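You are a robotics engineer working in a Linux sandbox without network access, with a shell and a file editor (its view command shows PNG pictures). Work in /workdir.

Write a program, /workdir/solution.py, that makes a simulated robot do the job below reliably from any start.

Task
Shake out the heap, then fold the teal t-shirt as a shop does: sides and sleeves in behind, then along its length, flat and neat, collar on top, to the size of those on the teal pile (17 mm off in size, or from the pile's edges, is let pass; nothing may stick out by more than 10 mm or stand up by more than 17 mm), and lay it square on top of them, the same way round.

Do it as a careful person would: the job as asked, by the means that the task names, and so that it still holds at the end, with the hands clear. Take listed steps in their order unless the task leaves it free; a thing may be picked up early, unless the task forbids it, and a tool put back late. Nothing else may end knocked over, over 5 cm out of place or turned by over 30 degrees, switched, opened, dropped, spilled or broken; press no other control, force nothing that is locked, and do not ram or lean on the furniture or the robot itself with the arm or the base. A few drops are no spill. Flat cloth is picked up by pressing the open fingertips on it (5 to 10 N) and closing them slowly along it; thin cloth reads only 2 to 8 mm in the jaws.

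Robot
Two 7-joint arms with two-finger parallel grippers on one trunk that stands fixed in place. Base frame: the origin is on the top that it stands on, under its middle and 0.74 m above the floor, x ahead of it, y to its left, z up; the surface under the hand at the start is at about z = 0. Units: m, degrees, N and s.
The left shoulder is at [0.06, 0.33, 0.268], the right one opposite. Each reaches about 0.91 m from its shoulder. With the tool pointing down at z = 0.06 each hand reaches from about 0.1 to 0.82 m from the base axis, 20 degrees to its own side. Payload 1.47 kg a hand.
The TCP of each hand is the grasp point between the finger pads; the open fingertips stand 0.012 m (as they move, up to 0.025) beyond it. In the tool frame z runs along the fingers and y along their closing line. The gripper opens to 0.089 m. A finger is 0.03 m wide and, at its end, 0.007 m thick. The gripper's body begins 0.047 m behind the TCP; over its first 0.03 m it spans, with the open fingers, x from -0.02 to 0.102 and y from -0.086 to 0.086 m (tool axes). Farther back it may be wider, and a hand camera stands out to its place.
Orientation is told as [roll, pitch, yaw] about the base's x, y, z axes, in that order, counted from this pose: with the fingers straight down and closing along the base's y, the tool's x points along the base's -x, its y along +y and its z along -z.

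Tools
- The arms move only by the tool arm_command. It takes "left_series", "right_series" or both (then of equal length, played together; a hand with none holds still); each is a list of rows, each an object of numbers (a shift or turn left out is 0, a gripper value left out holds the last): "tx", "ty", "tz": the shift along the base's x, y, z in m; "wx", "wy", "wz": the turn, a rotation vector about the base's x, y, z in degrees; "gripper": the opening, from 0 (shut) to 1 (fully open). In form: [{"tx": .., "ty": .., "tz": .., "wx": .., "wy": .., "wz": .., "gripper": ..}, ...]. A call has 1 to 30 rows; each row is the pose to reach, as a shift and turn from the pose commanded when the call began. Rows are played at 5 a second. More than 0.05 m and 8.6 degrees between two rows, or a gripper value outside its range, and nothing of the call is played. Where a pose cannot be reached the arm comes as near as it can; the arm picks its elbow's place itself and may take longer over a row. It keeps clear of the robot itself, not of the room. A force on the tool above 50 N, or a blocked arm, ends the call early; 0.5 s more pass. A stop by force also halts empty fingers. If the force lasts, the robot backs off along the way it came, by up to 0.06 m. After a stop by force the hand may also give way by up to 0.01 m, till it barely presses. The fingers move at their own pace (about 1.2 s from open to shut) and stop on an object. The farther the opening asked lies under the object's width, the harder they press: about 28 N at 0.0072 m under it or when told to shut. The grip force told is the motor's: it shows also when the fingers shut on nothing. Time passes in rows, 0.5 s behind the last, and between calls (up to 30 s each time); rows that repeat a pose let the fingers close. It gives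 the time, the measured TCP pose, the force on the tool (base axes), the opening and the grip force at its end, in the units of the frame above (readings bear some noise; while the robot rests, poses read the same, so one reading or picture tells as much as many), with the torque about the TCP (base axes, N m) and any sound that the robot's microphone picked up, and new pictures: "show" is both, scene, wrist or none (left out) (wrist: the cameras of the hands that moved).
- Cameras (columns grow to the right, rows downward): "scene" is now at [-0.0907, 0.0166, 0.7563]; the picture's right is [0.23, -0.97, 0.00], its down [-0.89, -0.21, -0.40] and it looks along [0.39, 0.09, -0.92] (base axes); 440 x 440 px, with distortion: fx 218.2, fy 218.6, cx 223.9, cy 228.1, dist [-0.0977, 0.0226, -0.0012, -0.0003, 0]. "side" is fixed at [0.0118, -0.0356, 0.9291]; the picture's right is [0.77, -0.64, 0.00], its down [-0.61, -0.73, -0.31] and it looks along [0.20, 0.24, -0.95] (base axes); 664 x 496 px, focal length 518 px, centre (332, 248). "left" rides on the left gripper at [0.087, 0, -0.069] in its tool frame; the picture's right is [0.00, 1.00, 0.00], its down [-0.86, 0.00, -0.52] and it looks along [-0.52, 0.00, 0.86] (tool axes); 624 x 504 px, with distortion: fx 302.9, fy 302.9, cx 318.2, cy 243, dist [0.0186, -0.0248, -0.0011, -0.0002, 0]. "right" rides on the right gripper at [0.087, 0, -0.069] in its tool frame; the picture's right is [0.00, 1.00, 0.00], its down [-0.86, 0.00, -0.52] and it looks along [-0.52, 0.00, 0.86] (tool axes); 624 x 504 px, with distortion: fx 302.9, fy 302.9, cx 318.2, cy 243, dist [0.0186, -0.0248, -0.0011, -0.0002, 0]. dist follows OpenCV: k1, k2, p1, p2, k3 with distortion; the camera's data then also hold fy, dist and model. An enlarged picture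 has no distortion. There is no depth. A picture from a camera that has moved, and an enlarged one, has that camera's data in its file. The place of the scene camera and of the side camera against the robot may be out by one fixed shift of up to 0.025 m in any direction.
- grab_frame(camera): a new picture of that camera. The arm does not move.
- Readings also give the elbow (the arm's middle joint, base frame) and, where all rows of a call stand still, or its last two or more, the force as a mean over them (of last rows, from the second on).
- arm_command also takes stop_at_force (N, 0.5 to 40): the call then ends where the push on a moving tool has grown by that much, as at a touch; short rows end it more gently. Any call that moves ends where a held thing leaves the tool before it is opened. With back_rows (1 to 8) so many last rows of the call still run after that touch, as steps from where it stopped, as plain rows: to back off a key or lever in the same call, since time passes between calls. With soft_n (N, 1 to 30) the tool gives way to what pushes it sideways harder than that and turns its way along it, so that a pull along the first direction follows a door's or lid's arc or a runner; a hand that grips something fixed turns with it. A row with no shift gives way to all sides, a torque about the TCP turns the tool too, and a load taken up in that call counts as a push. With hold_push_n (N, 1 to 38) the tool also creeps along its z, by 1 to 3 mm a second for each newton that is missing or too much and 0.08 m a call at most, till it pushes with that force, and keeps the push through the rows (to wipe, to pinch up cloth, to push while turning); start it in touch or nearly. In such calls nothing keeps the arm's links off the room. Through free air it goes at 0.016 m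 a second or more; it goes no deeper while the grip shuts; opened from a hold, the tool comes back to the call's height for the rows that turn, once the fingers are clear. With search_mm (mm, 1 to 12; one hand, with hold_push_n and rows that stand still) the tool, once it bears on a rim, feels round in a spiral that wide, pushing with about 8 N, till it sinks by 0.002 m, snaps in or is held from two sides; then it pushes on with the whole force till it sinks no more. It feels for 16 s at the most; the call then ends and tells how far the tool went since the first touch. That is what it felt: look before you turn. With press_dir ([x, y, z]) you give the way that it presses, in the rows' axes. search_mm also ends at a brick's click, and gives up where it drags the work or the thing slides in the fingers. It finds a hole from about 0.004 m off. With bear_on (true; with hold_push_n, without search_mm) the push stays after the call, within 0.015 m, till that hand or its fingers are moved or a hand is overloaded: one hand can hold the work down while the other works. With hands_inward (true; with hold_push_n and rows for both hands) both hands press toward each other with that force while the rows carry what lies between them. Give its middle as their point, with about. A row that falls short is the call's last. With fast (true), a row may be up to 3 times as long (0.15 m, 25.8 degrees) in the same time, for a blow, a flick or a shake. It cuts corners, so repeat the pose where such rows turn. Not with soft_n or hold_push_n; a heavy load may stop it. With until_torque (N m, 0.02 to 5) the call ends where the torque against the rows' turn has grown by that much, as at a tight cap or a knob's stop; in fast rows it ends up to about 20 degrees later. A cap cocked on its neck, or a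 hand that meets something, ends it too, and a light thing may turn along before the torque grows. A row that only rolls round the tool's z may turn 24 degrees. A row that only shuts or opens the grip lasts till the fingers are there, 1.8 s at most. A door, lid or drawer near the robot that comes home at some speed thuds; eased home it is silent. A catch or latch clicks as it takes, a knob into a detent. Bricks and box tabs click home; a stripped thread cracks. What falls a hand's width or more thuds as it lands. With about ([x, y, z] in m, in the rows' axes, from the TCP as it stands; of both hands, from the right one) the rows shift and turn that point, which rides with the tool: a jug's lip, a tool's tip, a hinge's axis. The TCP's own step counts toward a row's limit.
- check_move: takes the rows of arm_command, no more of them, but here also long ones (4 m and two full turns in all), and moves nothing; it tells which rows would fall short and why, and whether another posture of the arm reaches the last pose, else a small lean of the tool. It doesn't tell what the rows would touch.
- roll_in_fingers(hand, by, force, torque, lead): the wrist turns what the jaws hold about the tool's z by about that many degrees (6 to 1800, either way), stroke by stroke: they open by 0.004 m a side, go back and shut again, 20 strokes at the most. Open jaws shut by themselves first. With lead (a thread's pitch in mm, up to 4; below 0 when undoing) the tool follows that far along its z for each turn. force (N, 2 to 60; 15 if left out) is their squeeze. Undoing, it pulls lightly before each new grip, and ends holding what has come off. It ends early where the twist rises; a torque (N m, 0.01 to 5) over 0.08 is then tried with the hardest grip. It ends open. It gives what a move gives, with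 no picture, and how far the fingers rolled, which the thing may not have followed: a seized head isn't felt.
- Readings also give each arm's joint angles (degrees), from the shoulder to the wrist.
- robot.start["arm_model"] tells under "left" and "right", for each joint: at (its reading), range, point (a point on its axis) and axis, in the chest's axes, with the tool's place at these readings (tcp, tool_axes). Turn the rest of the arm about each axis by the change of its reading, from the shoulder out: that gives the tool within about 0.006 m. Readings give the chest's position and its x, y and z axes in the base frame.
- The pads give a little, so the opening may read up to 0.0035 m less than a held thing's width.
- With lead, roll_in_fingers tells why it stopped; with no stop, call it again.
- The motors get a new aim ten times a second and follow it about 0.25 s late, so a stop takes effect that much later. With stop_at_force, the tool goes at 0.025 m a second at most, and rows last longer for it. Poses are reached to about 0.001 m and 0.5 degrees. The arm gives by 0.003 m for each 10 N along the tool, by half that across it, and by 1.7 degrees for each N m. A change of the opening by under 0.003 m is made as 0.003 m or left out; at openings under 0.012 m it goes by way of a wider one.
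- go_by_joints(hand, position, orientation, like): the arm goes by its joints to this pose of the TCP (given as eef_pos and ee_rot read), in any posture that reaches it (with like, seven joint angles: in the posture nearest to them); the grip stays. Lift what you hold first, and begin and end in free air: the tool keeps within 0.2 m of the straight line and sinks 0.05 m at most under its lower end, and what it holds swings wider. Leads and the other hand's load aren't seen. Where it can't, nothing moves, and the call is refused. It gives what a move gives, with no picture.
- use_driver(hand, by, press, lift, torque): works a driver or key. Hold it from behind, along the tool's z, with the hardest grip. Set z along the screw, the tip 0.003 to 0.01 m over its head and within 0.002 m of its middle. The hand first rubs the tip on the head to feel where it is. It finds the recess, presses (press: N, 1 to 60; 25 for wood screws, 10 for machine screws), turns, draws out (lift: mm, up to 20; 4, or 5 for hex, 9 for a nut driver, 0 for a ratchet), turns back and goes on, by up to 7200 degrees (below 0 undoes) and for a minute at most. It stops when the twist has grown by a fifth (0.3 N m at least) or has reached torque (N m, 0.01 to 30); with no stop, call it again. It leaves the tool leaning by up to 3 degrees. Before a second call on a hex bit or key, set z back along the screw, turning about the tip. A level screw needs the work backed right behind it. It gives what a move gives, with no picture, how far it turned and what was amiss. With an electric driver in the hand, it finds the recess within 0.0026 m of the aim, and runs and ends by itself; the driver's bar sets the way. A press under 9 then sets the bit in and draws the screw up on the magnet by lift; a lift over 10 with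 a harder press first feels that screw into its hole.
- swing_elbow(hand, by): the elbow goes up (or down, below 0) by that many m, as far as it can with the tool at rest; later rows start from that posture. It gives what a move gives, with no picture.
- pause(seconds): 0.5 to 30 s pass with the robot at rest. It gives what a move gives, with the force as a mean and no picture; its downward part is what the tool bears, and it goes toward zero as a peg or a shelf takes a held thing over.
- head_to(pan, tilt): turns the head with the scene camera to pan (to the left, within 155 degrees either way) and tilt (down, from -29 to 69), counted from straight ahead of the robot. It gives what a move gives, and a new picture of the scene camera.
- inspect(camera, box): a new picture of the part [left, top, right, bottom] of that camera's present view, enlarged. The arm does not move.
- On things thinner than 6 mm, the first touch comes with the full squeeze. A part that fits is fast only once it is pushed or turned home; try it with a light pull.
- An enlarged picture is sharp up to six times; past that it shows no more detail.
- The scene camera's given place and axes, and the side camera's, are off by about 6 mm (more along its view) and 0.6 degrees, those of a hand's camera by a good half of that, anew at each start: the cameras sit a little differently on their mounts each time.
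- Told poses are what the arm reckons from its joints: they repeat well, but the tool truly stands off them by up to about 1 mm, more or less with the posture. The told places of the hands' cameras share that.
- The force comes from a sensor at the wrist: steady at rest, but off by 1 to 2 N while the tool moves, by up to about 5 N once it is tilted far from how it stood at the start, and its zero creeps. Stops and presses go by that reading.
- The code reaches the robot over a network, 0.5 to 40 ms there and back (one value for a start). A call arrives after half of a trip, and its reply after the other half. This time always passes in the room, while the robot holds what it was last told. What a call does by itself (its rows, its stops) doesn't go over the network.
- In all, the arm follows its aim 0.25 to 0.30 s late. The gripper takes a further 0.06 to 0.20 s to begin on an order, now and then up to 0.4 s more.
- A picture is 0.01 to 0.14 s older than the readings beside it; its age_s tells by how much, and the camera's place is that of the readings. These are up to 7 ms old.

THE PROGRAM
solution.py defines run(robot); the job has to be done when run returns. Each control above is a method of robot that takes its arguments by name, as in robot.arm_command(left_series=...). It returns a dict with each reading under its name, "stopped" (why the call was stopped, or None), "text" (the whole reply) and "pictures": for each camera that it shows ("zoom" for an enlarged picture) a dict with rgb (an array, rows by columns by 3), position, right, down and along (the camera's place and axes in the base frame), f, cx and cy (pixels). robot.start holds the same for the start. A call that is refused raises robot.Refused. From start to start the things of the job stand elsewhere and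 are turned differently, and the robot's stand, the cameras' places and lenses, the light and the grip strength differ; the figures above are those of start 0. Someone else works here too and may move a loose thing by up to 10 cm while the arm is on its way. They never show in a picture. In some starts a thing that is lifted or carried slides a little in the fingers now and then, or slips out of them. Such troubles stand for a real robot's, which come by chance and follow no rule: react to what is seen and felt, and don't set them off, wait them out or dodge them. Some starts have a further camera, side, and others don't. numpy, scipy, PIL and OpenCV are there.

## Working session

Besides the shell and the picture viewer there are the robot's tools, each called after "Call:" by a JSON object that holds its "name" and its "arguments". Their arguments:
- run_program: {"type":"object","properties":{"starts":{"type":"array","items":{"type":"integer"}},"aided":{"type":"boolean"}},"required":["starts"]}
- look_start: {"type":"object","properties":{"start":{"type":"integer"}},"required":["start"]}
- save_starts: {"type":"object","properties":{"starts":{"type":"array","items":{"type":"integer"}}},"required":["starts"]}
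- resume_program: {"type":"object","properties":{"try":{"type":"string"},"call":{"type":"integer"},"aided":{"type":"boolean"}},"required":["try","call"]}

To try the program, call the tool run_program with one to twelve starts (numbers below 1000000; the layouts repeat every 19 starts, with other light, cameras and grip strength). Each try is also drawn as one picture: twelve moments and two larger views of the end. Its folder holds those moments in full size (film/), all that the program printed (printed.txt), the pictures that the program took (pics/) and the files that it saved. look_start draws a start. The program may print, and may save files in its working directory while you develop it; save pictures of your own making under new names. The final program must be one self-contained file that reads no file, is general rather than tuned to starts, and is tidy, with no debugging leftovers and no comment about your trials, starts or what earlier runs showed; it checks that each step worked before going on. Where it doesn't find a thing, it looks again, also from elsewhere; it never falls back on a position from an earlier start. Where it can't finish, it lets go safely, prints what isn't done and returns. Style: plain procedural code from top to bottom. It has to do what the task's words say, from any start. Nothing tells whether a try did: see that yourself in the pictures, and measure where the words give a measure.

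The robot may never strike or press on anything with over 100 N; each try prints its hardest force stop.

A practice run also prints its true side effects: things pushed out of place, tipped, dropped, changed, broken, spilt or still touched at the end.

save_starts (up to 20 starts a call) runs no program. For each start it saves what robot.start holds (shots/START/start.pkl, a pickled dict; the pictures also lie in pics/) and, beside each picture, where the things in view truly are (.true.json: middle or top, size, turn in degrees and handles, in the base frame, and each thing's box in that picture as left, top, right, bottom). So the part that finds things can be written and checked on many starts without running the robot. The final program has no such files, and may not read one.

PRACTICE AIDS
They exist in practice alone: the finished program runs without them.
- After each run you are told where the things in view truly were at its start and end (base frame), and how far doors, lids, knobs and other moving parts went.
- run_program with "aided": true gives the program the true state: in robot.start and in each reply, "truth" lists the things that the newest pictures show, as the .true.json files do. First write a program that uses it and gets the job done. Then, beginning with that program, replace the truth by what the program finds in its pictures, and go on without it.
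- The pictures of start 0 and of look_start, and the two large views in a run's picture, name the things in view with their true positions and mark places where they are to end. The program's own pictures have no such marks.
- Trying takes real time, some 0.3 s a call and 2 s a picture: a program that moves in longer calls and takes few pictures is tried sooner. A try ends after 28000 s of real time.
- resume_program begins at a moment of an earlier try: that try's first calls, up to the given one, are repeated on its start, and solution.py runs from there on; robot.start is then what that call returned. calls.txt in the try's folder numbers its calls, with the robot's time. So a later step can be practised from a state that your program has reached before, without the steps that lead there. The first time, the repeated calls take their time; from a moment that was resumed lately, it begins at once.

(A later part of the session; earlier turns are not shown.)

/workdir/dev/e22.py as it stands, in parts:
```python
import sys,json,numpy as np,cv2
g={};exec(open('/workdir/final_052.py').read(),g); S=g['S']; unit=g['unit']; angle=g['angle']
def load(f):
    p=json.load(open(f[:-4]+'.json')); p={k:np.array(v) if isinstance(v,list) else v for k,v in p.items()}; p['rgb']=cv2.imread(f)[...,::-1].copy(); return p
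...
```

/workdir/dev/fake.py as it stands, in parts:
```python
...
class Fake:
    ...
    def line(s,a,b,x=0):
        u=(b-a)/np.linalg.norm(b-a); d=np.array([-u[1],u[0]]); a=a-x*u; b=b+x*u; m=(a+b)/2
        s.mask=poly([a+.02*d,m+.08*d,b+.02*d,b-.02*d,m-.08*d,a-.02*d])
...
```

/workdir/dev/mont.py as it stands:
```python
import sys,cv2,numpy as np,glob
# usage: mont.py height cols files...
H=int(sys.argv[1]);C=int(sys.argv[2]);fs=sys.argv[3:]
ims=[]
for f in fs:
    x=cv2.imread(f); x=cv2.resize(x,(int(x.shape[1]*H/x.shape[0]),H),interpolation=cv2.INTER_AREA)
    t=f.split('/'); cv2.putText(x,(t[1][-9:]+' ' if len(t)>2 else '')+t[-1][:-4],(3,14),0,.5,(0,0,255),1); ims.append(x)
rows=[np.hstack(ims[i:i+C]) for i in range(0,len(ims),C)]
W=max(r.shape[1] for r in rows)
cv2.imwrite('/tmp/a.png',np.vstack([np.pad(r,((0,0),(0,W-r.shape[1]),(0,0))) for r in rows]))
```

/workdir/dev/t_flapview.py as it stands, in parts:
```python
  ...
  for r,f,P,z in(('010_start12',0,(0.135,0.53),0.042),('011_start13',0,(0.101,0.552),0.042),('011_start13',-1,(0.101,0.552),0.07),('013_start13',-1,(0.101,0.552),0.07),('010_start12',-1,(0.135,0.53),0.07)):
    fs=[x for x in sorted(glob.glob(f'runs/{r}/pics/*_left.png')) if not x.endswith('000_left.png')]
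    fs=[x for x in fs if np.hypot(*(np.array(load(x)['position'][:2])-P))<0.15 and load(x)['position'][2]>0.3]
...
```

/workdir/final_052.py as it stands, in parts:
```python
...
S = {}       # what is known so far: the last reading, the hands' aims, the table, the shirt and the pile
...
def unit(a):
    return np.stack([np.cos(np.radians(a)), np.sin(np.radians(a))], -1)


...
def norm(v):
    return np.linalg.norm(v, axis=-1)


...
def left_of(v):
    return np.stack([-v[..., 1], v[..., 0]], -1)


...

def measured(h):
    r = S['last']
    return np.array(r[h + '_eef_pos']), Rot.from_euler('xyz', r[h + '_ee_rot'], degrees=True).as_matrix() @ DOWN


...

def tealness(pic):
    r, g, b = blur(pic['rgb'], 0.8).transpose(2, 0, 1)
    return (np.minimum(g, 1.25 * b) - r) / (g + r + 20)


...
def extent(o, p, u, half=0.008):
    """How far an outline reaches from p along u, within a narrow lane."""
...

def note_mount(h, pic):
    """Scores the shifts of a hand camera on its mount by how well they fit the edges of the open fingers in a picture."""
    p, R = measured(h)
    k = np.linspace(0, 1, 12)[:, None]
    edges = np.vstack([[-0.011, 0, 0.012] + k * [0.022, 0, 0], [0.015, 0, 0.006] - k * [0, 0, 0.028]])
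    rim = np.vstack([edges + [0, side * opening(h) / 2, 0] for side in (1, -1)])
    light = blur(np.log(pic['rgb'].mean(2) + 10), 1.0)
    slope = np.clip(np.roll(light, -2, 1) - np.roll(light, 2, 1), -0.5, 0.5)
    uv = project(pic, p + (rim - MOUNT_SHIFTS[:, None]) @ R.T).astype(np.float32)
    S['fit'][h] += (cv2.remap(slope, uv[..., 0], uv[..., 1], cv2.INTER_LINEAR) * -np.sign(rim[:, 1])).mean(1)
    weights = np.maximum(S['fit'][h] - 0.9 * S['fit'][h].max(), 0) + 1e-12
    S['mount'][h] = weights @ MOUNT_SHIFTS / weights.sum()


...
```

View /tmp/b.png

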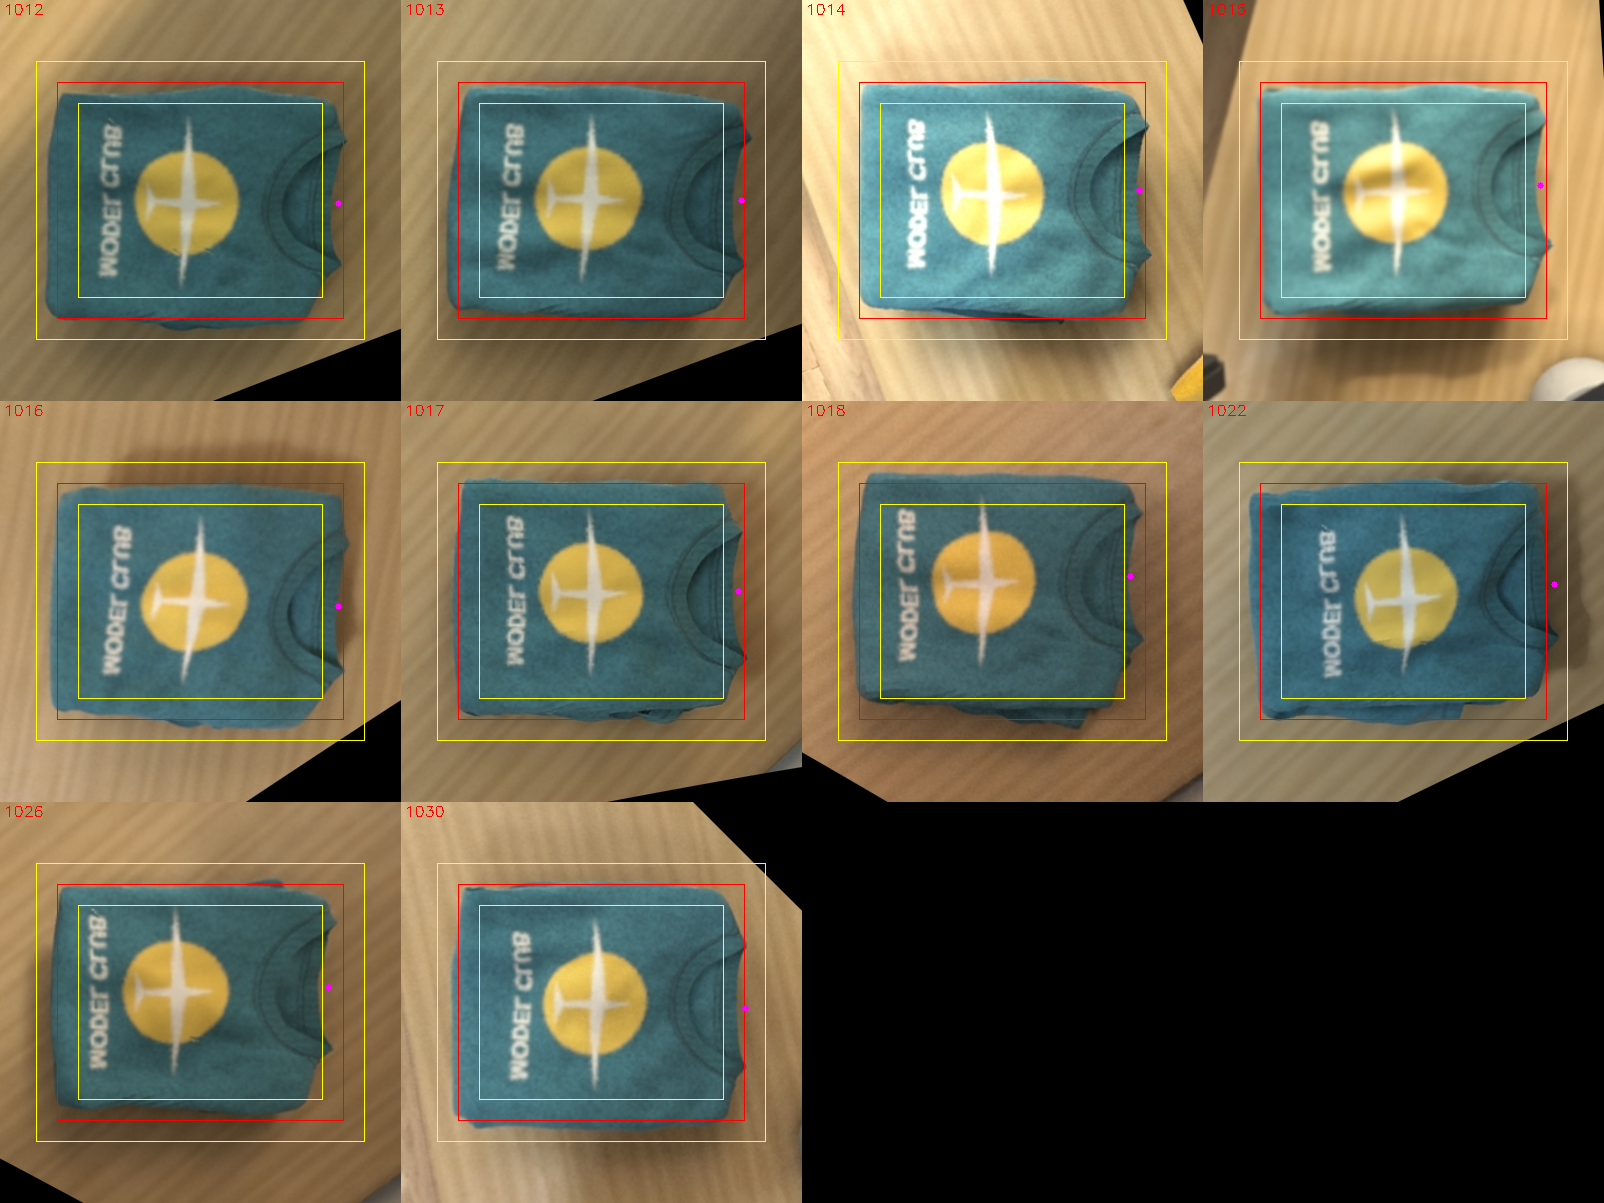

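View /tmp/a.png

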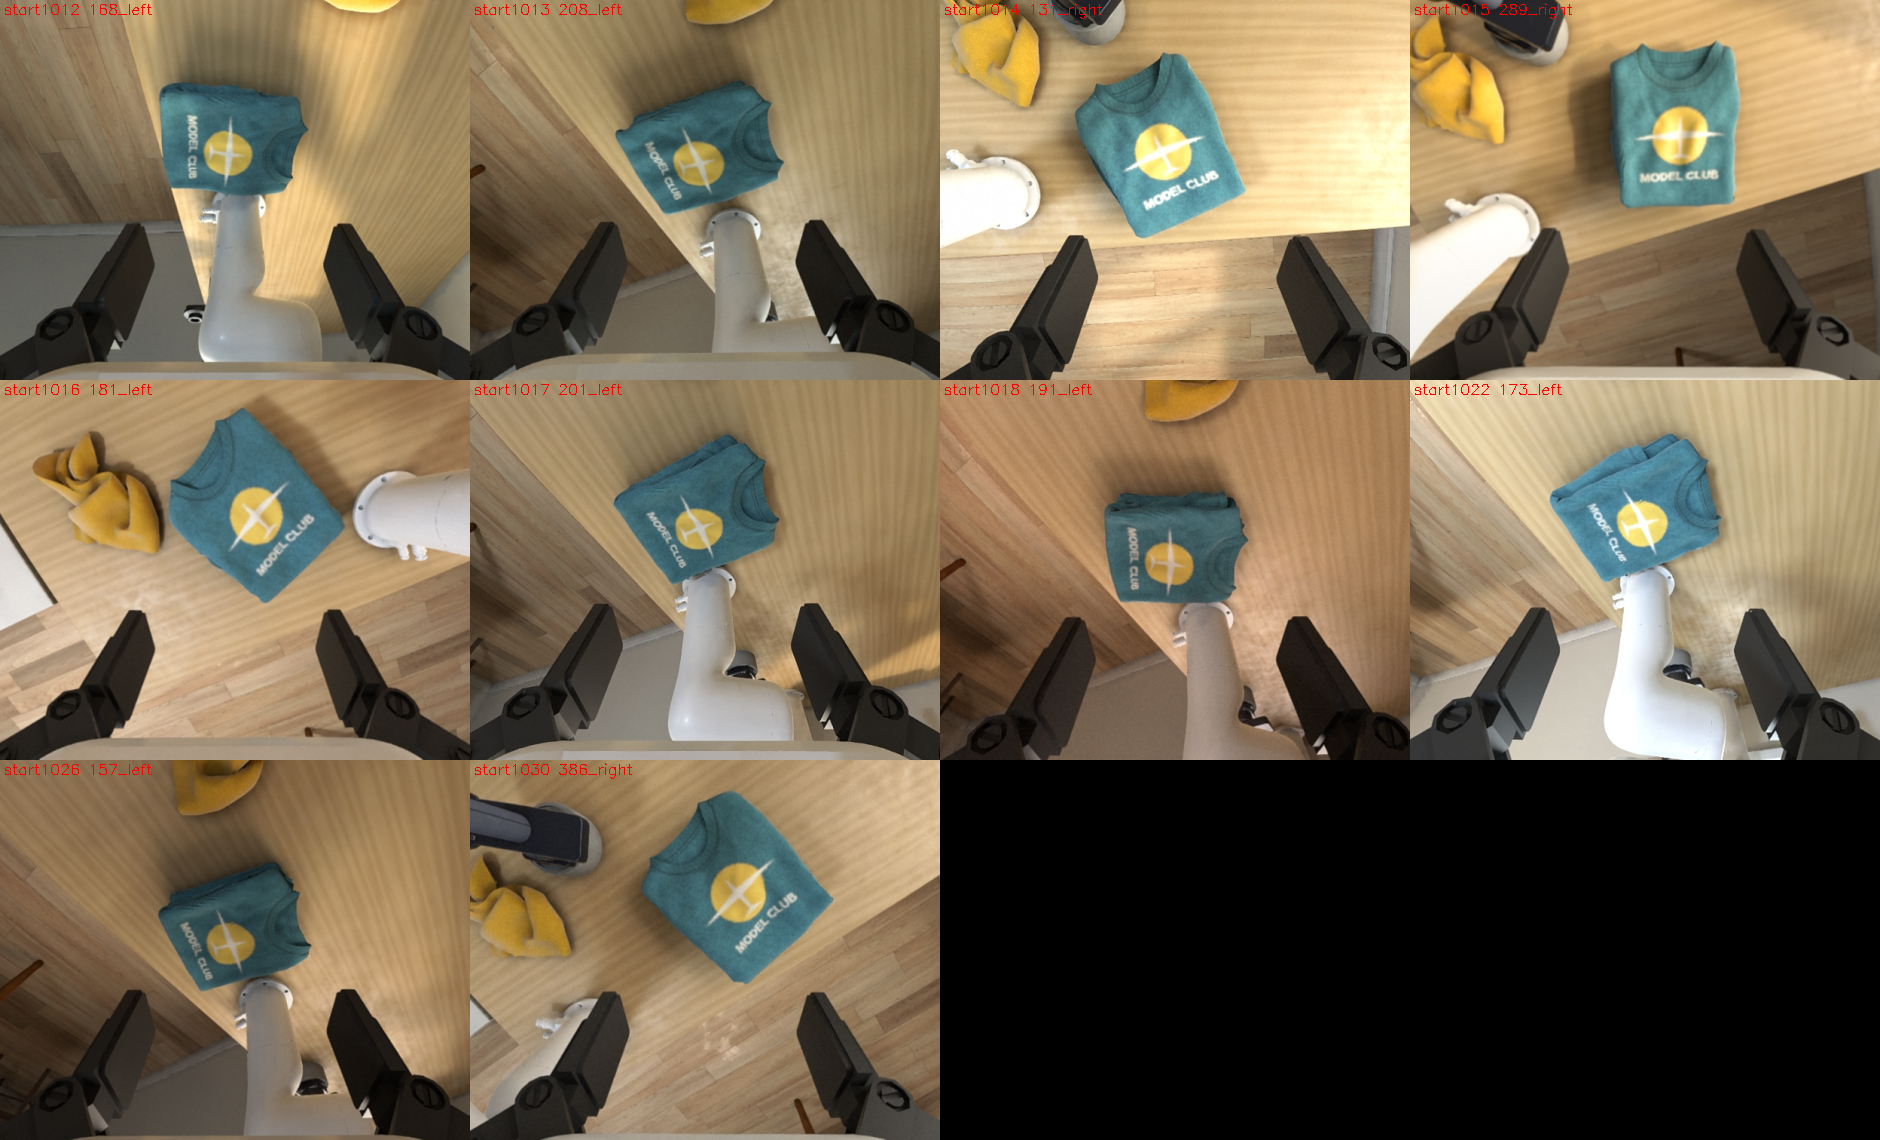

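```bash
cd /workdir; cat > /tmp/c.py <<'EOF'
import json,numpy as np
T={**json.load(open('/tmp/t52.json')),**json.load(open('/tmp/t53.json'))}; T.pop('run')
C={1000:[[0.204,0.595],[0.211,0.517],[0.148,0.51],[0.153,0.576]],1001:[[0.152,0.582],[0.151,0.508],[0.099,0.527],[0.079,0.579]],1002:[[0.194,0.669],[0.219,0.529],[0.139,0.576],[0.141,0.631]],
1003:[[0.213,0.568],[0.193,0.474],[0.152,0.458],[0.145,0.541]],1004:[[0.109,0.659],[0.163,0.547],[0.106,0.545],[0.098,0.65]],1005:[[0.235,0.636],[0.258,0.548],[0.204,0.523],[0.187,0.61]],
1006:[[0.222,0.557],[0.143,0.471],[0.091,0.487],[0.131,0.567]],1007:[[0.197,0.539],[0.176,0.47],[0.118,0.517],[0.131,0.541]],1008:[[0.155,-0.06],[0.238,0.041],[0.27,0.026],[0.214,-0.052]],
1009:[[0.15,-0.113],[0.193,-0.029],[0.24,-0.056],[0.209,-0.127]],1010:[[0.172,0.567],[0.153,0.45],[0.085,0.485],[0.105,0.572]],1011:[[0.18,-0.055],[0.266,0.068],[0.288,0.003],[0.244,-0.063]],
1012:[[0.124,0.575],[0.099,0.455],[0.061,0.449],[0.064,0.545]],1013:[[0.16,0.588],[0.153,0.508],[0.128,0.525],[0.086,0.574]],1014:[[0.125,-0.114],[0.177,-0.033],[0.247,-0.041],[0.202,-0.123]],
1015:[[0.166,-0.011],[0.269,0.034],[0.294,0.009],[0.212,-0.053]],1016:[[0.186,0.645],[0.207,0.521],[0.232,0.497],[0.185,0.546]],1017:[[0.216,0.586],[0.2,0.467],[0.143,0.525],[0.188,0.585]],
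1018:[[0.214,0.587],[0.125,0.447],[0.089,0.456],[0.11,0.537]],1022:[[0.193,0.575],[0.152,0.473],[0.159,0.444],[0.13,0.503]],1026:[[0.22,0.555],[0.197,0.453],[0.156,0.469],[0.112,0.539]],1030:[[0.191,-0.048],[0.263,0.056],[0.234,0.01],[0.277,0.016]]}
for k,t in T.items():
    a=np.radians(t['pile'][2]+90); F=np.array([[np.cos(a),np.sin(a)],[-np.sin(a),np.cos(a)]]); q=1000*(np.array(C[int(k)])-t['pile'][:2])@F.T
    print(k,np.round(q).astype(int).tolist(),'beyond pile %.0f'%(np.abs(q)-[114.5,94.5]).max())
EOF
python3 /tmp/c.py; ls runs/053_start1018/pics/*.png | tail -16 | xargs -n1 basename | tr '\n' ' '; for f in carry tuck; do awk "/^def $f\\(/{p=1;print;next} /^def |^[A-Z#]/{p=0} p" solution.py; done
```

```text
1000 [[63, 37], [59, -42], [-5, -40], [10, 25]] beyond pile -52
1001 [[51, 43], [42, -31], [-8, -6], [-22, 48]] beyond pile -47
1002 [[78, 89], [73, -53], [5, 9], [18, 63]] beyond pile -6
1003 [[61, 74], [59, -22], [22, -46], [-1, 35]] beyond pile -21
1004 [[48, 80], [45, -44], [-7, -20], [34, 77]] beyond pile -14
1005 [[54, 69], [60, -22], [2, -36], [2, 53]] beyond pile -26
1006 [[61, 80], [54, -36], [3, -57], [-16, 31]] beyond pile -14
1007 [[60, 35], [66, -37], [-5, -14], [-2, 13]] beyond pile -49
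1008 [[77, 91], [47, -36], [11, -37], [27, 58]] beyond pile -4
1009 [[53, 52], [59, -42], [5, -44], [-5, 33]] beyond pile -43
1010 [[71, 71], [72, -47], [-1, -25], [4, 65]] beyond pile -23
1011 [[59, 78], [59, -72], [4, -32], [2, 48]] beyond pile -17
1012 [[51, 81], [50, -41], [14, -54], [-2, 40]] beyond pile -13
1013 [[55, 54], [62, -26], [35, -13], [-15, 28]] beyond pile -40
1014 [[76, 60], [63, -36], [-4, -58], [2, 35]] beyond pile -35
1015 [[70, 66], [58, -46], [24, -55], [11, 47]] beyond pile -29
1016 [[58, 84], [38, -41], [54, -71], [25, -10]] beyond pile -11
1017 [[74, 83], [64, -37], [4, 18], [46, 81]] beyond pile -12
1018 [[64, 107], [66, -59], [30, -71], [4, 9]] beyond pile 13
1022 [[61, 73], [24, -30], [32, -59], [1, -1]] beyond pile -21
1026 [[79, 56], [91, -48], [47, -46], [-18, 6]] beyond pile -24
1030 [[54, 66], [55, -61], [52, -6], [20, -36]] beyond pile -29
103_right.png 108_left.png 117_left.png 120_left.png 122_left.png 140_left.png 142_left.png 152_left.png 154_left.png 159_left.png 161_left.png 169_left.png 171_left.png 180_left.png 182_left.png 191_left.png def carry(robot):
    """Lifts the folded shirt by its fold and lays it on the pile, collar first, which turns it face up."""
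    fold, e, length = S['packet']
    room, ways = carrying_way(fold, e, length, S['pile']['centre'], S['pile']['up'])
    if room < -0.003:
        raise Halt('the pile is out of reach')
    legs = [dict(zip(ways, pair)) for pair in zip(*ways.values())]
    pinch(robot, legs[0], {h: e for h in HANDS}, 0.05, push=6.5, least=0.0045)
    S['piled'] = True
    glide(robot, *legs[1:-len(LAY)], step=0.035, turn=7.0)
    past_slips(robot, *legs[-len(LAY):-1], step=0.03)
    past_slips(robot, dict(legs[-2], gap=0.03, rows=4), dict(legs[-1], rows=3), {h: raised(V, HOVER) for h, V in legs[-1].items()})


def tuck(robot, o, over):
    """Pushes the cloth in where it hangs over. It springs back, so the shut fingers go well past the pile's edge."""
    worst, outs = over.max(1), unit(angle(S['pile']['up']) + EDGES[over.argmax(1)])
    for _ in range(3):
        k = worst.argmax()
        if worst[k] < 0.007:
            break
        spot = o[k] + ((o[norm(o - o[k]) < 0.035].mean(0) - o[k]) @ left_of(outs[k])) * left_of(outs[k])
        h, way = on_top(np.array([[*(spot + far * outs[k]), S['pile']['top'] + 0.016, angle(outs[k]) + 90, 0, 0] for far in (0.03, -min(2.0 * worst[k], 0.035))]))
        if h:
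            travel(robot, {h: raised(way[0], 0.07), OTHER[h]: resting(OTHER[h])}, 0.006)
            past_slips(robot, {h: way[0]}, {h: way[1], 'step': 0.012}, {h: way[1], 'rows': 2}, {h: way[0], 'step': 0.025}, {h: raised(way[0], 0.07)})
        worst[norm(o - o[k]) < 0.06] = 0
```

```bash
cd /workdir; for k in 1014 1015 1030; do ls runs/053_start$k/pics/*.png | xargs -n1 basename | sed -n 11,60p | sed 's/.png//' | tr '\n' ' '; echo; done; ls runs/052_start1011/pics/*.png | xargs -n1 basename | sed -n 11,60p | sed 's/.png//' | tr '\n' ' '; for f in turn_over arc check_open; do awk "/^def $f\\(/{p=1;print;next} /^def |^[A-Z#]/{p=0} p" solution.py; done
```

```text
017_left 022_left 041_scene 042_zoom 051_right 062_right 074_right 084_right 097_right 100_right 102_right 104_right 114_right 117_right 129_right 131_right 
014_right 017_left 036_scene 037_zoom 042_right 069_left 082_right 100_right 113_right 122_right 128_left 143_left 158_right 160_right 167_left 179_scene 180_zoom 184_right 203_left 213_right 226_right 236_left 248_right 250_right 252_right 254_right 268_right 271_right 275_right 277_right 287_right 289_right 
014_right 017_left 035_scene 036_zoom 041_right 060_right 072_right 092_right 107_right 120_right 126_left 143_right 165_left 177_scene 178_zoom 182_right 198_right 204_left 215_scene 216_zoom 220_right 228_left 238_scene 239_zoom 243_right 251_left 263_scene 264_zoom 268_right 270_right 272_left 282_right 288_right 300_right 315_right 325_right 338_right 348_right 358_right 360_right 362_right 364_right 373_right 375_right 384_right 386_right 
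014_right 017_left 034_scene 035_zoom 040_right 059_right 071_right 087_right 098_right 111_right 113_right 115_right 118_right 130_right 132_right 143_right 145_right 154_right 156_right 165_right 167_right def turn_over(robot, folds, gap, rise, wipe, scoop=0.0, least=0.0014, spins=NO_SPINS):
    """Takes one or two edges over, each (from, to, the edge's direction, height to let go at). Tells whether there was room."""
    def wiped(V, onward):
        return V + np.r_[wipe[0] * onward, wipe[1], 0, 0, 0]
    ways = [arc(fold, 5, rise, scoop) for fold in folds]
    room, ways = share_out([np.vstack([V, wiped(V[-1], normed(V[-1, :2] - V[0, :2]))]) for V in ways], spins=spins)
    if room < -0.003:
        return False
    onward = {h: normed(q - p) for h, (p, q, _, _) in zip(ways, folds)}
    pinch(robot, {h: V[0] for h, V in ways.items()}, onward, gap, least=least)
    count = int(max(norm(q - p) for p, q, _, _ in folds) / 0.02) + 4
    rows = {h: steadied(np.c_[arc(fold, count, rise, 0)[:, :3], np.linspace(V[0, 3:], V[-1, 3:], count)]) for fold, (h, V) in zip(folds, ways.items())}
    legs = [{h: V[i] for h, V in rows.items()} for i in range(1, count)]
    past_slips(robot, *legs)
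    clear = {h: wiped(V, onward[h]) for h, V in legs[-1].items()}
    past_slips(robot, dict(legs[-1], gap=0.02, rows=3), dict(clear, rows=2), {h: raised(V, 0.05) for h, V in clear.items()})
    return True


def arc(fold, count, rise, scoop):
    """Stances that take an edge over. At first the fingers lean toward the way they go, by scoop."""
    p, q, along, z = fold
    k = np.linspace(0, 1, count)[:, None]
    u, r = normed(q - p), norm(q - p) / 2
    return np.c_[p + u * r * (1 - np.cos(np.pi * k)), 0.001 + (z - 0.001) * k + rise * r * np.sin(np.pi * k),
                 np.full(count, angle(along)), u * scoop * (1 - k)]


def check_open(robot):
    """Makes sure that the shirt lies open and face down, and notes its middle line."""
    pic, o = see_shirt(robot)
    m, e, width = body_frame(o, S['e'])
    d = left_of(e)
    lengths = [extent(o, m + side * 0.09 * d, e) for side in (1, -1)]
    lack = max(abs(width - BODY_WIDTH) / 0.018, (SHOULDER_LENGTH - min(lengths)) / 0.028, (OPEN_AREA - area(o)) / 0.01)
    if lack > leniency(check_open):
        raise Spoilt('the shirt does not lie open')
    if sum(map(area, printed(pic, o, 0.003))) > 0.002:
        S['face up'] = True
        raise Spoilt('the shirt lies face up')
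    neck = np.mean([o[np.argmax(o @ e - (side * (o - m) @ d < 0))] for side in (1, -1)], 0)
    S['hem'], S['e'] = m, normed(0.3 * e + 0.7 * normed(neck - m))
```

```bash
cd /workdir; cat > dev/e23.py <<'EOF'
# rectified fold sequences (open, first side, second side, packet) in the open shirt's frame
import sys,json,numpy as np,cv2
g={};exec(open('/workdir/final_052.py').read(),g); S=g['S']; unit=g['unit']; angle=g['angle']; left_of=g['left_of']; extent=g['extent']
C=np.array([[0,1,0],[-.86,0,-.52],[-.52,0,.86]]); C/=np.linalg.norm(C,axis=1)[:,None]
def toolpose(p):
    R=np.array([p['right'],p['down'],p['along']]).T@C; return p['position']-R@[.087,0,-.069],R
def load(f):
    p=json.load(open(f[:-4]+'.json')); p={k:np.array(v) if isinstance(v,list) else v for k,v in p.items()}; p['rgb']=cv2.imread(f)[...,::-1].copy(); p['h']='left' if 'left' in f else 'right'; return p
def outline(p,z):
    c=p['position'][:2]+p['along'][:2]*p['position'][2]/-p['along'][2]
    G=g['grid'](c,.45,.002); os_=g['patches'](g['opened'](g['sample'](p,g['tealness'](p),G,z)>.06,3),G); return min(os_,key=lambda o:np.linalg.norm(g['middle'](o)-c))
rows=[]
for d,e0,fs in eval(sys.argv[1]):
    P=[load(f'runs/{d}/pics/{f}.png') for f in ['000_left','000_right']+fs.split()]; S['fit']=dict(left=0.,right=0.); S['mount']={}
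    for p in P:
        g['measured']=lambda h:toolpose(p); g['opening']=lambda h:.0888; g['note_mount'](p['h'],p)
    for p in P: p['position']=p['position']+toolpose(p)[1]@S['mount'][p['h']]
    P=P[2:]; o=outline(P[0],.003); m,e,w=g['body_frame'](o,unit(e0)); dd=left_of(e)
    neck=np.mean([o[np.argmax(o@e-(side*(o-m)@dd<0))] for side in (1,-1)],0); e=g['normed'](.3*e+.7*g['normed'](neck-m)); dd=left_of(e)
    Q=g['grid']([0,0],.25,.00125); W=Q@np.array([e,dd])+m+.21*e; row=[]; txt=f'{d[4:]} w{1000*w:.0f}'
    for p,z in zip(P,(.003,.006,.006,.012)):
        o=outline(p,z); ss=(.03,.12,.2,.3) if z<.01 else (.24,.3,.36)
        if z>.003: txt+=' | '+' '.join('%d/%d'%(1000*extent(o,m+s*e,dd),1000*extent(o,m+s*e,-dd)) for s in ss)
        im=g['sample'](p,p['rgb'],W,z)[...,::-1].astype('u1').copy()
        for t in (-.0925,.0925): cv2.line(im,(0,int(200+t/.00125)),(400,int(200+t/.00125)),(0,0,255),1)
        row.append(im[40:360])
    print(txt); cv2.putText(row[0],d[4:],(3,14),0,.5,(0,0,255),1); rows.append(np.hstack(row))
cv2.imwrite('/tmp/a.png',np.vstack(rows))
EOF
python3 dev/e23.py "[('053_start1014',-16,'062_right 074_right 084_right 097_right'),('053_start1015',-16,'082_right 100_right 113_right 122_right'),('053_start1030',-16,'072_right 092_right 107_right 120_right'),('052_start1008',-16,'057_right 070_right 081_left 097_right'),('052_start1009',-16,'084_right 098_right 109_right 122_right')]"
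```

```text
start1014 w318 | 88/151 91/154 92/155 88/191 | 78/89 84/94 86/94 84/93 | 86/95 85/92 80/93
start1015 w317 | 86/137 89/144 87/147 81/195 | 79/87 85/90 83/93 79/93 | 85/89 81/93 79/95
start1030 w312 | 93/148 95/147 91/150 88/183 | 90/94 94/95 92/91 89/91 | 91/96 86/95 85/97
start1008 w311 | 83/148 91/151 88/146 84/182 | 83/89 91/102 88/102 85/99 | 96/101 89/97 80/105
start1009 w316 | 92/155 90/156 89/155 83/226 | 81/101 84/102 85/103 82/100 | 82/106 87/100 86/100
```

View /tmp/a.png

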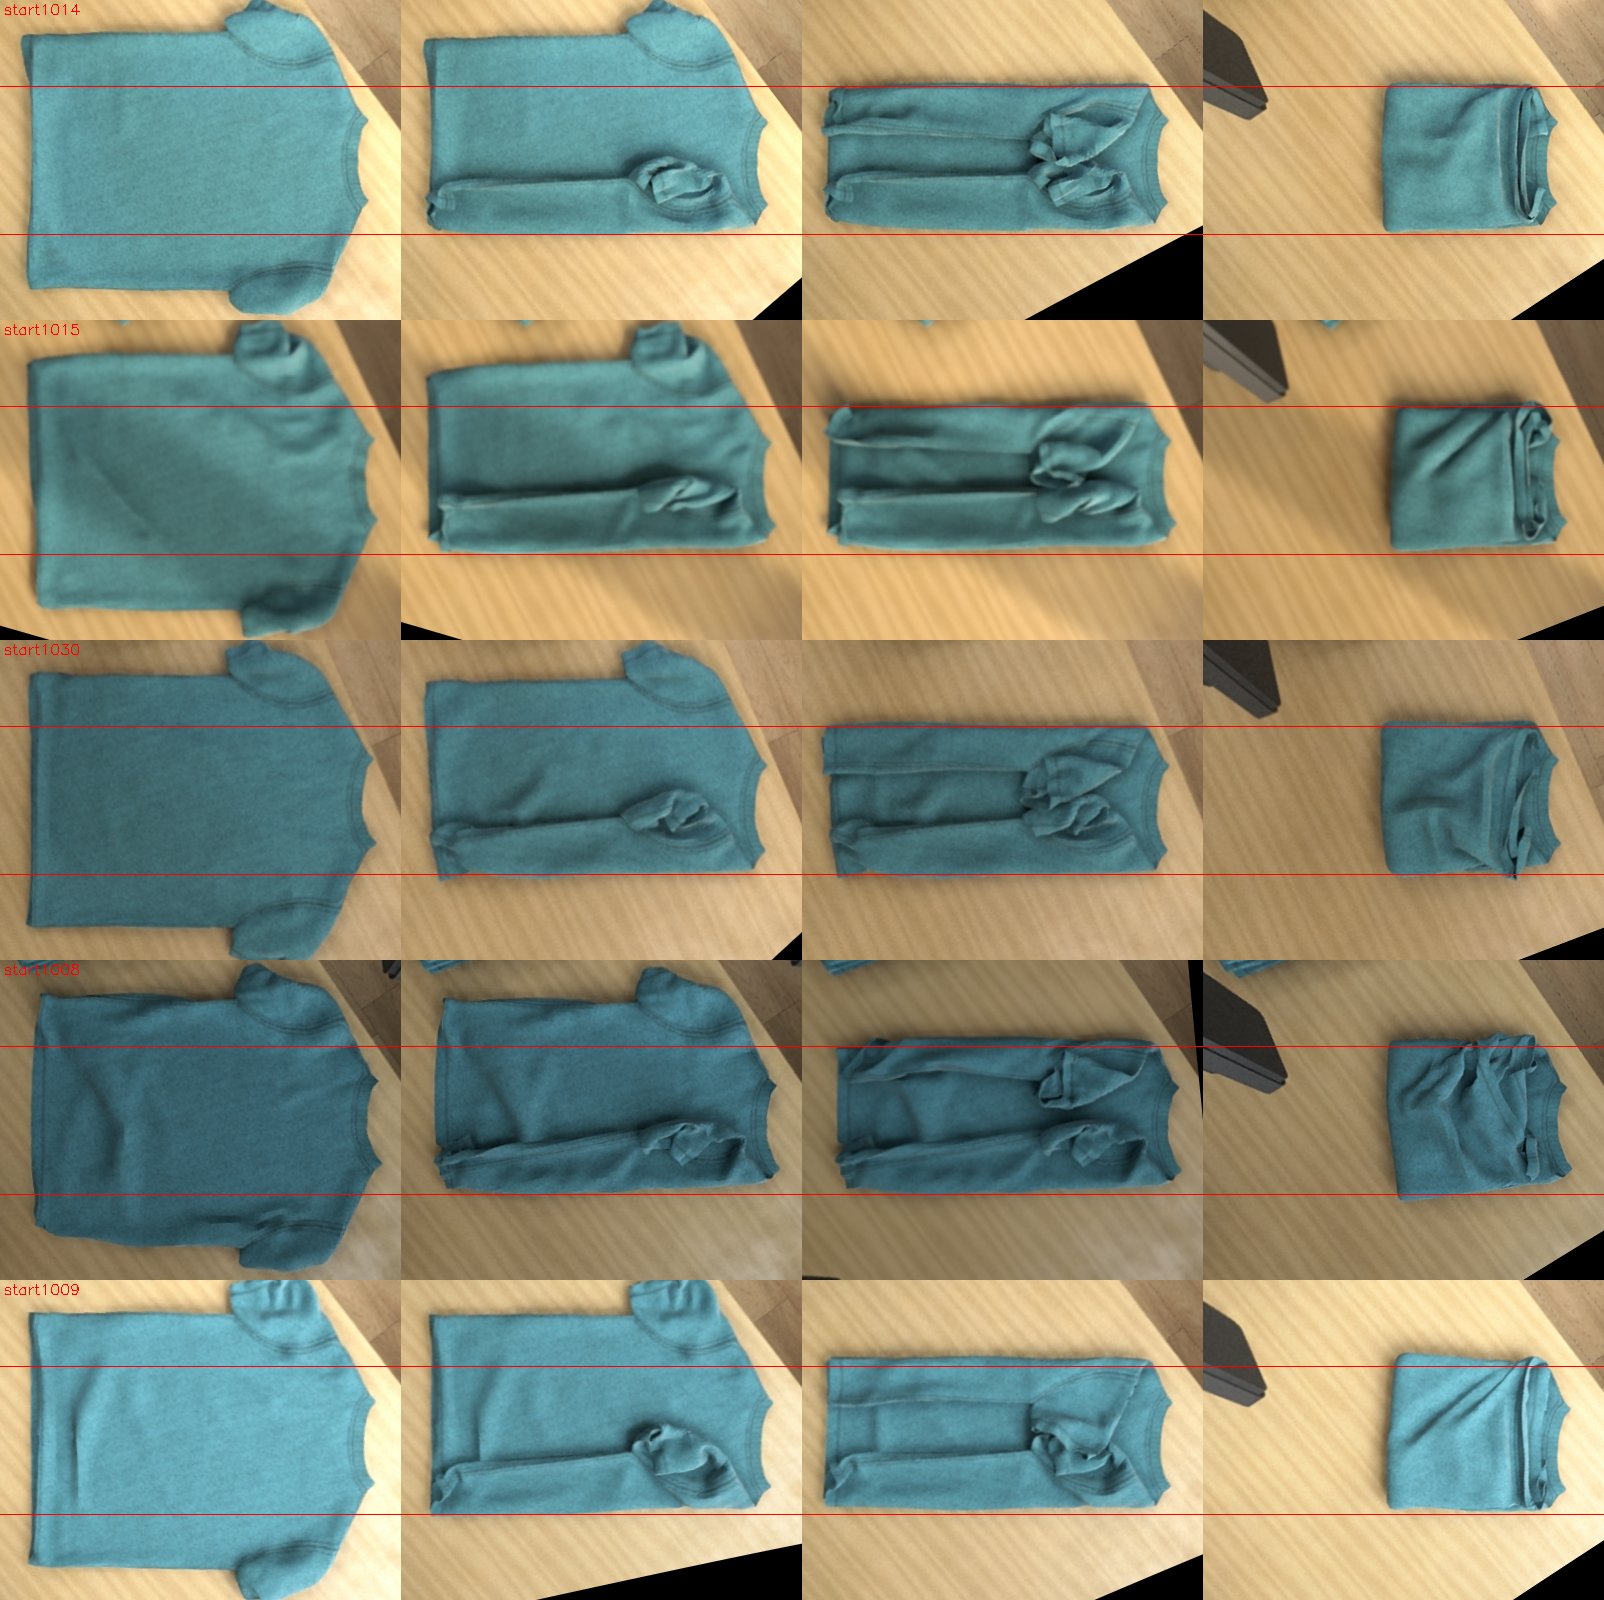

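```bash
cd /workdir; cat > dev/e24.py <<'EOF'
# replay gauge_pile and see_laid offline on unaided runs
import sys,glob,json,numpy as np,cv2
g={};exec(open('/workdir/final_052.py').read(),g); S=g['S']; unit=g['unit']; angle=g['angle']
C=np.array([[0,1,0],[-.86,0,-.52],[-.52,0,.86]]); C/=np.linalg.norm(C,axis=1)[:,None]
def toolpose(p):
    R=np.array([p['right'],p['down'],p['along']]).T@C; return p['position']-R@[.087,0,-.069],R
def load(f):
    p=json.load(open(f[:-4]+'.json')); p={k:np.array(v) if isinstance(v,list) else v for k,v in p.items()}; p['rgb']=cv2.imread(f)[...,::-1].copy(); p['h']='left' if 'left' in f else 'right'; p['n']=f[-13:-4]; return p
S['edges']=[]
for d in sorted(glob.glob('runs/05[23]_*')):
    fs=sorted(f for f in glob.glob(d+'/pics/*.png') if 'left' in f[-10:] or 'right' in f[-10:])
    pics=[load(f) for f in fs[:2]+fs[-22:]]; S['fit']=dict(left=0.,right=0.); S['mount']={}
    for p in pics:
        g['measured']=lambda h:toolpose(p); g['opening']=lambda h:.0888; g['note_mount'](p['h'],p)
    for p in pics: p['position']=p['position']+toolpose(p)[1]@S['mount'][p['h']]
    pairs=[]; i=len(pics)-1
    while i>2:
        if pics[i]['h']==pics[i-1]['h'] and abs(np.linalg.norm(pics[i]['position']-pics[i-1]['position'])-.07)<.006 and pics[i]['along']@pics[i-1]['along']>.999: pairs.insert(0,pics[i-1:i+1]); i-=2
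        else:
            if pairs: break
            i-=1
    p=pairs[0][0]; c=(pairs[0][0]['position']+pairs[0][1]['position'])[:2]/2+p['along'][:2]*(p['position'][2]-.04)/-p['along'][2]
    G=g['grid'](c,.3,.002); o=min(g['patches'](g['opened'](g['sample'](p,g['tealness'](p),G,.035)>.06,3),G),key=lambda o:np.linalg.norm(g['middle'](o)-c)); c=g['middle'](o)
    G=g['grid'](c,.18,.001); H=g['heights'](pairs[0],G,-.006,.09); top=float(np.median(H[np.linalg.norm(G-c,axis=2)<.07]))
    S['pile']=dict(top=top,centre=c); seen=[g['pile_in'](q,c,top) for q in pairs[0]]
    if top>.05 or not all(seen): print(d,'no gauge',top); continue
    S['pile'].update({k:np.mean([s[k] for s in seen],0) for k in ('centre','up','length','width')})
    txt=f"{d[-4:]} top {1000*top:.0f} {1000*S['pile']['length']:.0f}x{1000*S['pile']['width']:.0f}"
    for pr in pairs[1:]:
        o=g['teal_on_pile'](pr,G); H=g['blur'](g['heights'](pr,G,top-.006,top+.07)-top,5)*~g['grown'](~g['filled'](g['hull'](o),G),25)
        txt+=' | '+' '.join('%2.0f'%v for v in 1000*g['beyond_pile'](o).max(0))+' H%.0f'%(1000*H.max())
    print(txt,flush=True)
EOF
python3 dev/e24.py; R=runs/053_start1018/pics; python3 dev/mont.py 420 3 $R/{122_left,142_left,154_left,161_left,171_left,182_left}.png
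```

```text
Traceback (most recent call last):
  File "/workdir/dev/e24.py", line 25, in <module>
    S['pile']=dict(top=top,centre=c); seen=[g['pile_in'](q,c,top) for q in pairs[0]]
                                            ~~~~~~~~~~~~^^^^^^^^^
  File "<string>", line 960, in pile_in
KeyError: 'up'
```

View /tmp/a.png

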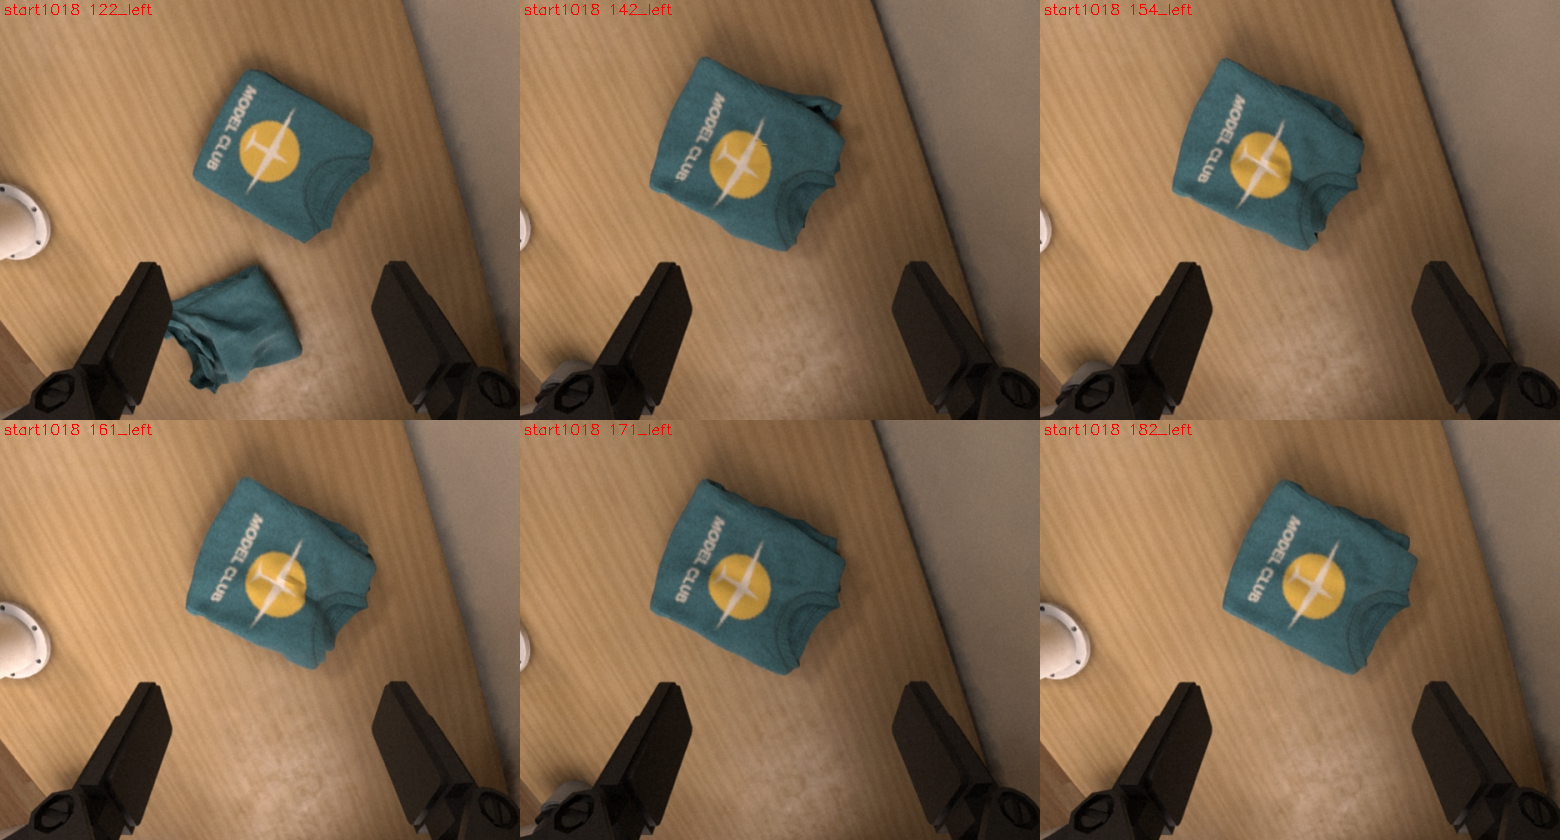

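```bash
cd /workdir; sed -i "s/S\['pile'\]=dict(top=top,centre=c); /S['pile']=dict(top=top,centre=c); wv=g['print_pose'](p,o,top); S['pile']['up']=wv[1]*np.sign(wv[1]@(unit(-20) if d[-4:] not in '1008 1009 1011 1014 1015 1030' else unit(145))); /" dev/e24.py; python3 dev/e24.py
```

```text
Traceback (most recent call last):
  File "/workdir/dev/e24.py", line 25, in <module>
    S['pile']=dict(top=top,centre=c); wv=g['print_pose'](p,o,top); S['pile']['up']=wv[1]*np.sign(wv[1]@(unit(-20) if d[-4:] not in '1008 1009 1011 1014 1015 1030' else unit(145))); seen=[g['pile_in'](q,c,top) for q in pairs[0]]
                                                                                                                                                                                           ~~~~~~~~~~~~^^^^^^^^^
  File "<string>", line 961, in pile_in
KeyError: 'piled'
```

```bash
cd /workdir; sed -i "s/^S\['edges'\]=\[\]/S['edges']=[]; S['piled']=False/" dev/e24.py; sed -n 945,975p solution.py; python3 dev/e24.py
```

```text
    return pics, G, H


ROUNDING = 0.0095       # by how much a folded shirt's rounded edges make it look smaller than it is


def pile_in(pic, near, top):
    """The pile's place, direction and size, if it shows in this picture."""
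    G = grid(near, 0.4, 0.002)
    found = patches(opened((sample(pic, tealness(pic), G, top - 0.005) > 0.06) & (on_table(G) > -0.06), 3), G, 0.025)
    found = [piece for o in found for piece in (pieces(o, G) if area(o) > 0.06 else [o])]
    for o in sorted(found, key=lambda o: norm(middle(o) - near)):
        pose = print_pose(pic, o, top)
        if pose and area(o) < 0.06 and area(o) > 0.85 * np.prod(cv2.minAreaRect(o.astype(np.float32))[1]):
            disc, up = pose
            up = up * np.sign(up @ S['pile']['up'] if S['pile'] else extent(o, disc, up, 0.05) - extent(o, disc, -up, 0.05))
            if S['piled']:
                up = unit(straightest(o, angle(up), 15))
            back, left, right = (extent(o, disc, u, 0.05) for u in (-up, left_of(up), -left_of(up)))
            front, flank = ((o - disc) @ up).max(), 0.05 * abs((pic['position'][:2] - disc) @ left_of(up))
            return dict(centre=disc + (front - back) / 2 * up + (left - right) / 2 * left_of(up), up=up,
                        length=front + back + ROUNDING, width=left + right - flank + ROUNDING)


def note_clutter(view):
    """Adds the things that a view shows on the table, apart from the teal ones, to the map of distances from them."""
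    table = view['seen'] & (on_table(ROOM) > 0.04)
    teal = np.any([filled(hull(o), ROOM) for o in patches(view['teal'], ROOM, 0.001)] + [view['teal']], 0)
    if (table & ~teal).sum() > 300:
        clutter = opened(table & ~teal & (view['warm'] > np.median(view['warm'][table & ~teal]) + 0.6), 4)
        S['clutter'] = np.minimum(S['clutter'], cells_from(clutter) * 0.01)
1000 top 36 226x183 | -3  3  1  0 H43 | -2  2  2  0 H37
1001 top 36 227x184 |  7  7  2 -1 H45 | 10  8  0 -0 H39 |  6  4  0 -1 H40
1002 top 34 227x184 | -4 25  8 -0 H42 | -5  8 -1 -0 H51 | -4 18  0  2 H41 | -4  7  2 -0 H48 | -5 12  2  2 H37
1003 top 36 227x183 |  1 16  1  3 H40 |  1  1  1  5 H42 |  5  5  1  5 H35
1004 top 34 228x185 |  9  0  5  5 H40 | 10 -0  5  5 H35 |  9 -0  5  5 H37 |  7 -0  5  5 H39
1005 top 33 229x185 |  3 -2 -3  0 H52 |  5 -4 -2  2 H44 |  6 -2 -2  1 H41
1006 top 32 230x187 |  4 14  6  2 H49 |  5  2  7  1 H48 |  4  4  7  2 H40
1007 top 34 228x186 |  1  8  1  1 H46 |  2 11  2  3 H40 |  2  0  2  4 H42
1008 top 33 231x186 |  4  2 -6 -4 H47 |  5  3 -5 -2 H39
1009 top 34 231x186 |  1  6 10 -1 H51 |  3  7 -2 -1 H51 |  3  7  3 -1 H40
1010 top 36 229x186 |  2 10 10 -1 H61 |  1  3  1 -1 H46 |  4  6  4  2 H45 |  4  6  6  3 H45 |  4  6  5  3 H43
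1011 top 30 231x187 |  3  6  4 -1 H55 |  4  4  5  2 H46 |  4  4  7  3 H44 |  5  4  9  3 H43
1012 top 36 228x185 |  2  7  4  1 H43 |  4  7  4  1 H34
1013 top 32 230x187 |  4  7 -0  7 H54 |  5  3 -1  9 H51 |  6  5 -1  9 H42 |  6  5 -1  8 H37
1014 top 34 229x186 |  1  5  2 -2 H41 |  2  4  3 -0 H35
1015 top 33 229x185 |  2 14  0 -1 H49 |  3 -1  1 -1 H53 |  2 -0  1  2 H38
1016 top 33 228x185 |  3 17  4  2 H49 |  5 -1  4  1 H55 |  6  6  4  2 H43 |  5  7  4  4 H42
1017 top 36 227x186 |  0 16  8  2 H40 |  1 -0  5  2 H47 |  1  1  5  5 H36
1018 top 33 228x185 |  4 25  8 -6 H55 |  5 10  6 -5 H53 |  5  3  7 -4 H56 |  5  8  6 -2 H43 |  4  9  6 -3 H38
1022 top 33 231x187 |  6 12  8  8 H45 |  6  2  2  8 H57 |  7  6  5  6 H38
1026 top 32 229x185 |  1  0  4 -5 H46 |  2 -1  5 -2 H38
1030 top 33 230x185 |  3  7  8 -0 H46 |  4  8  6  2 H40
```

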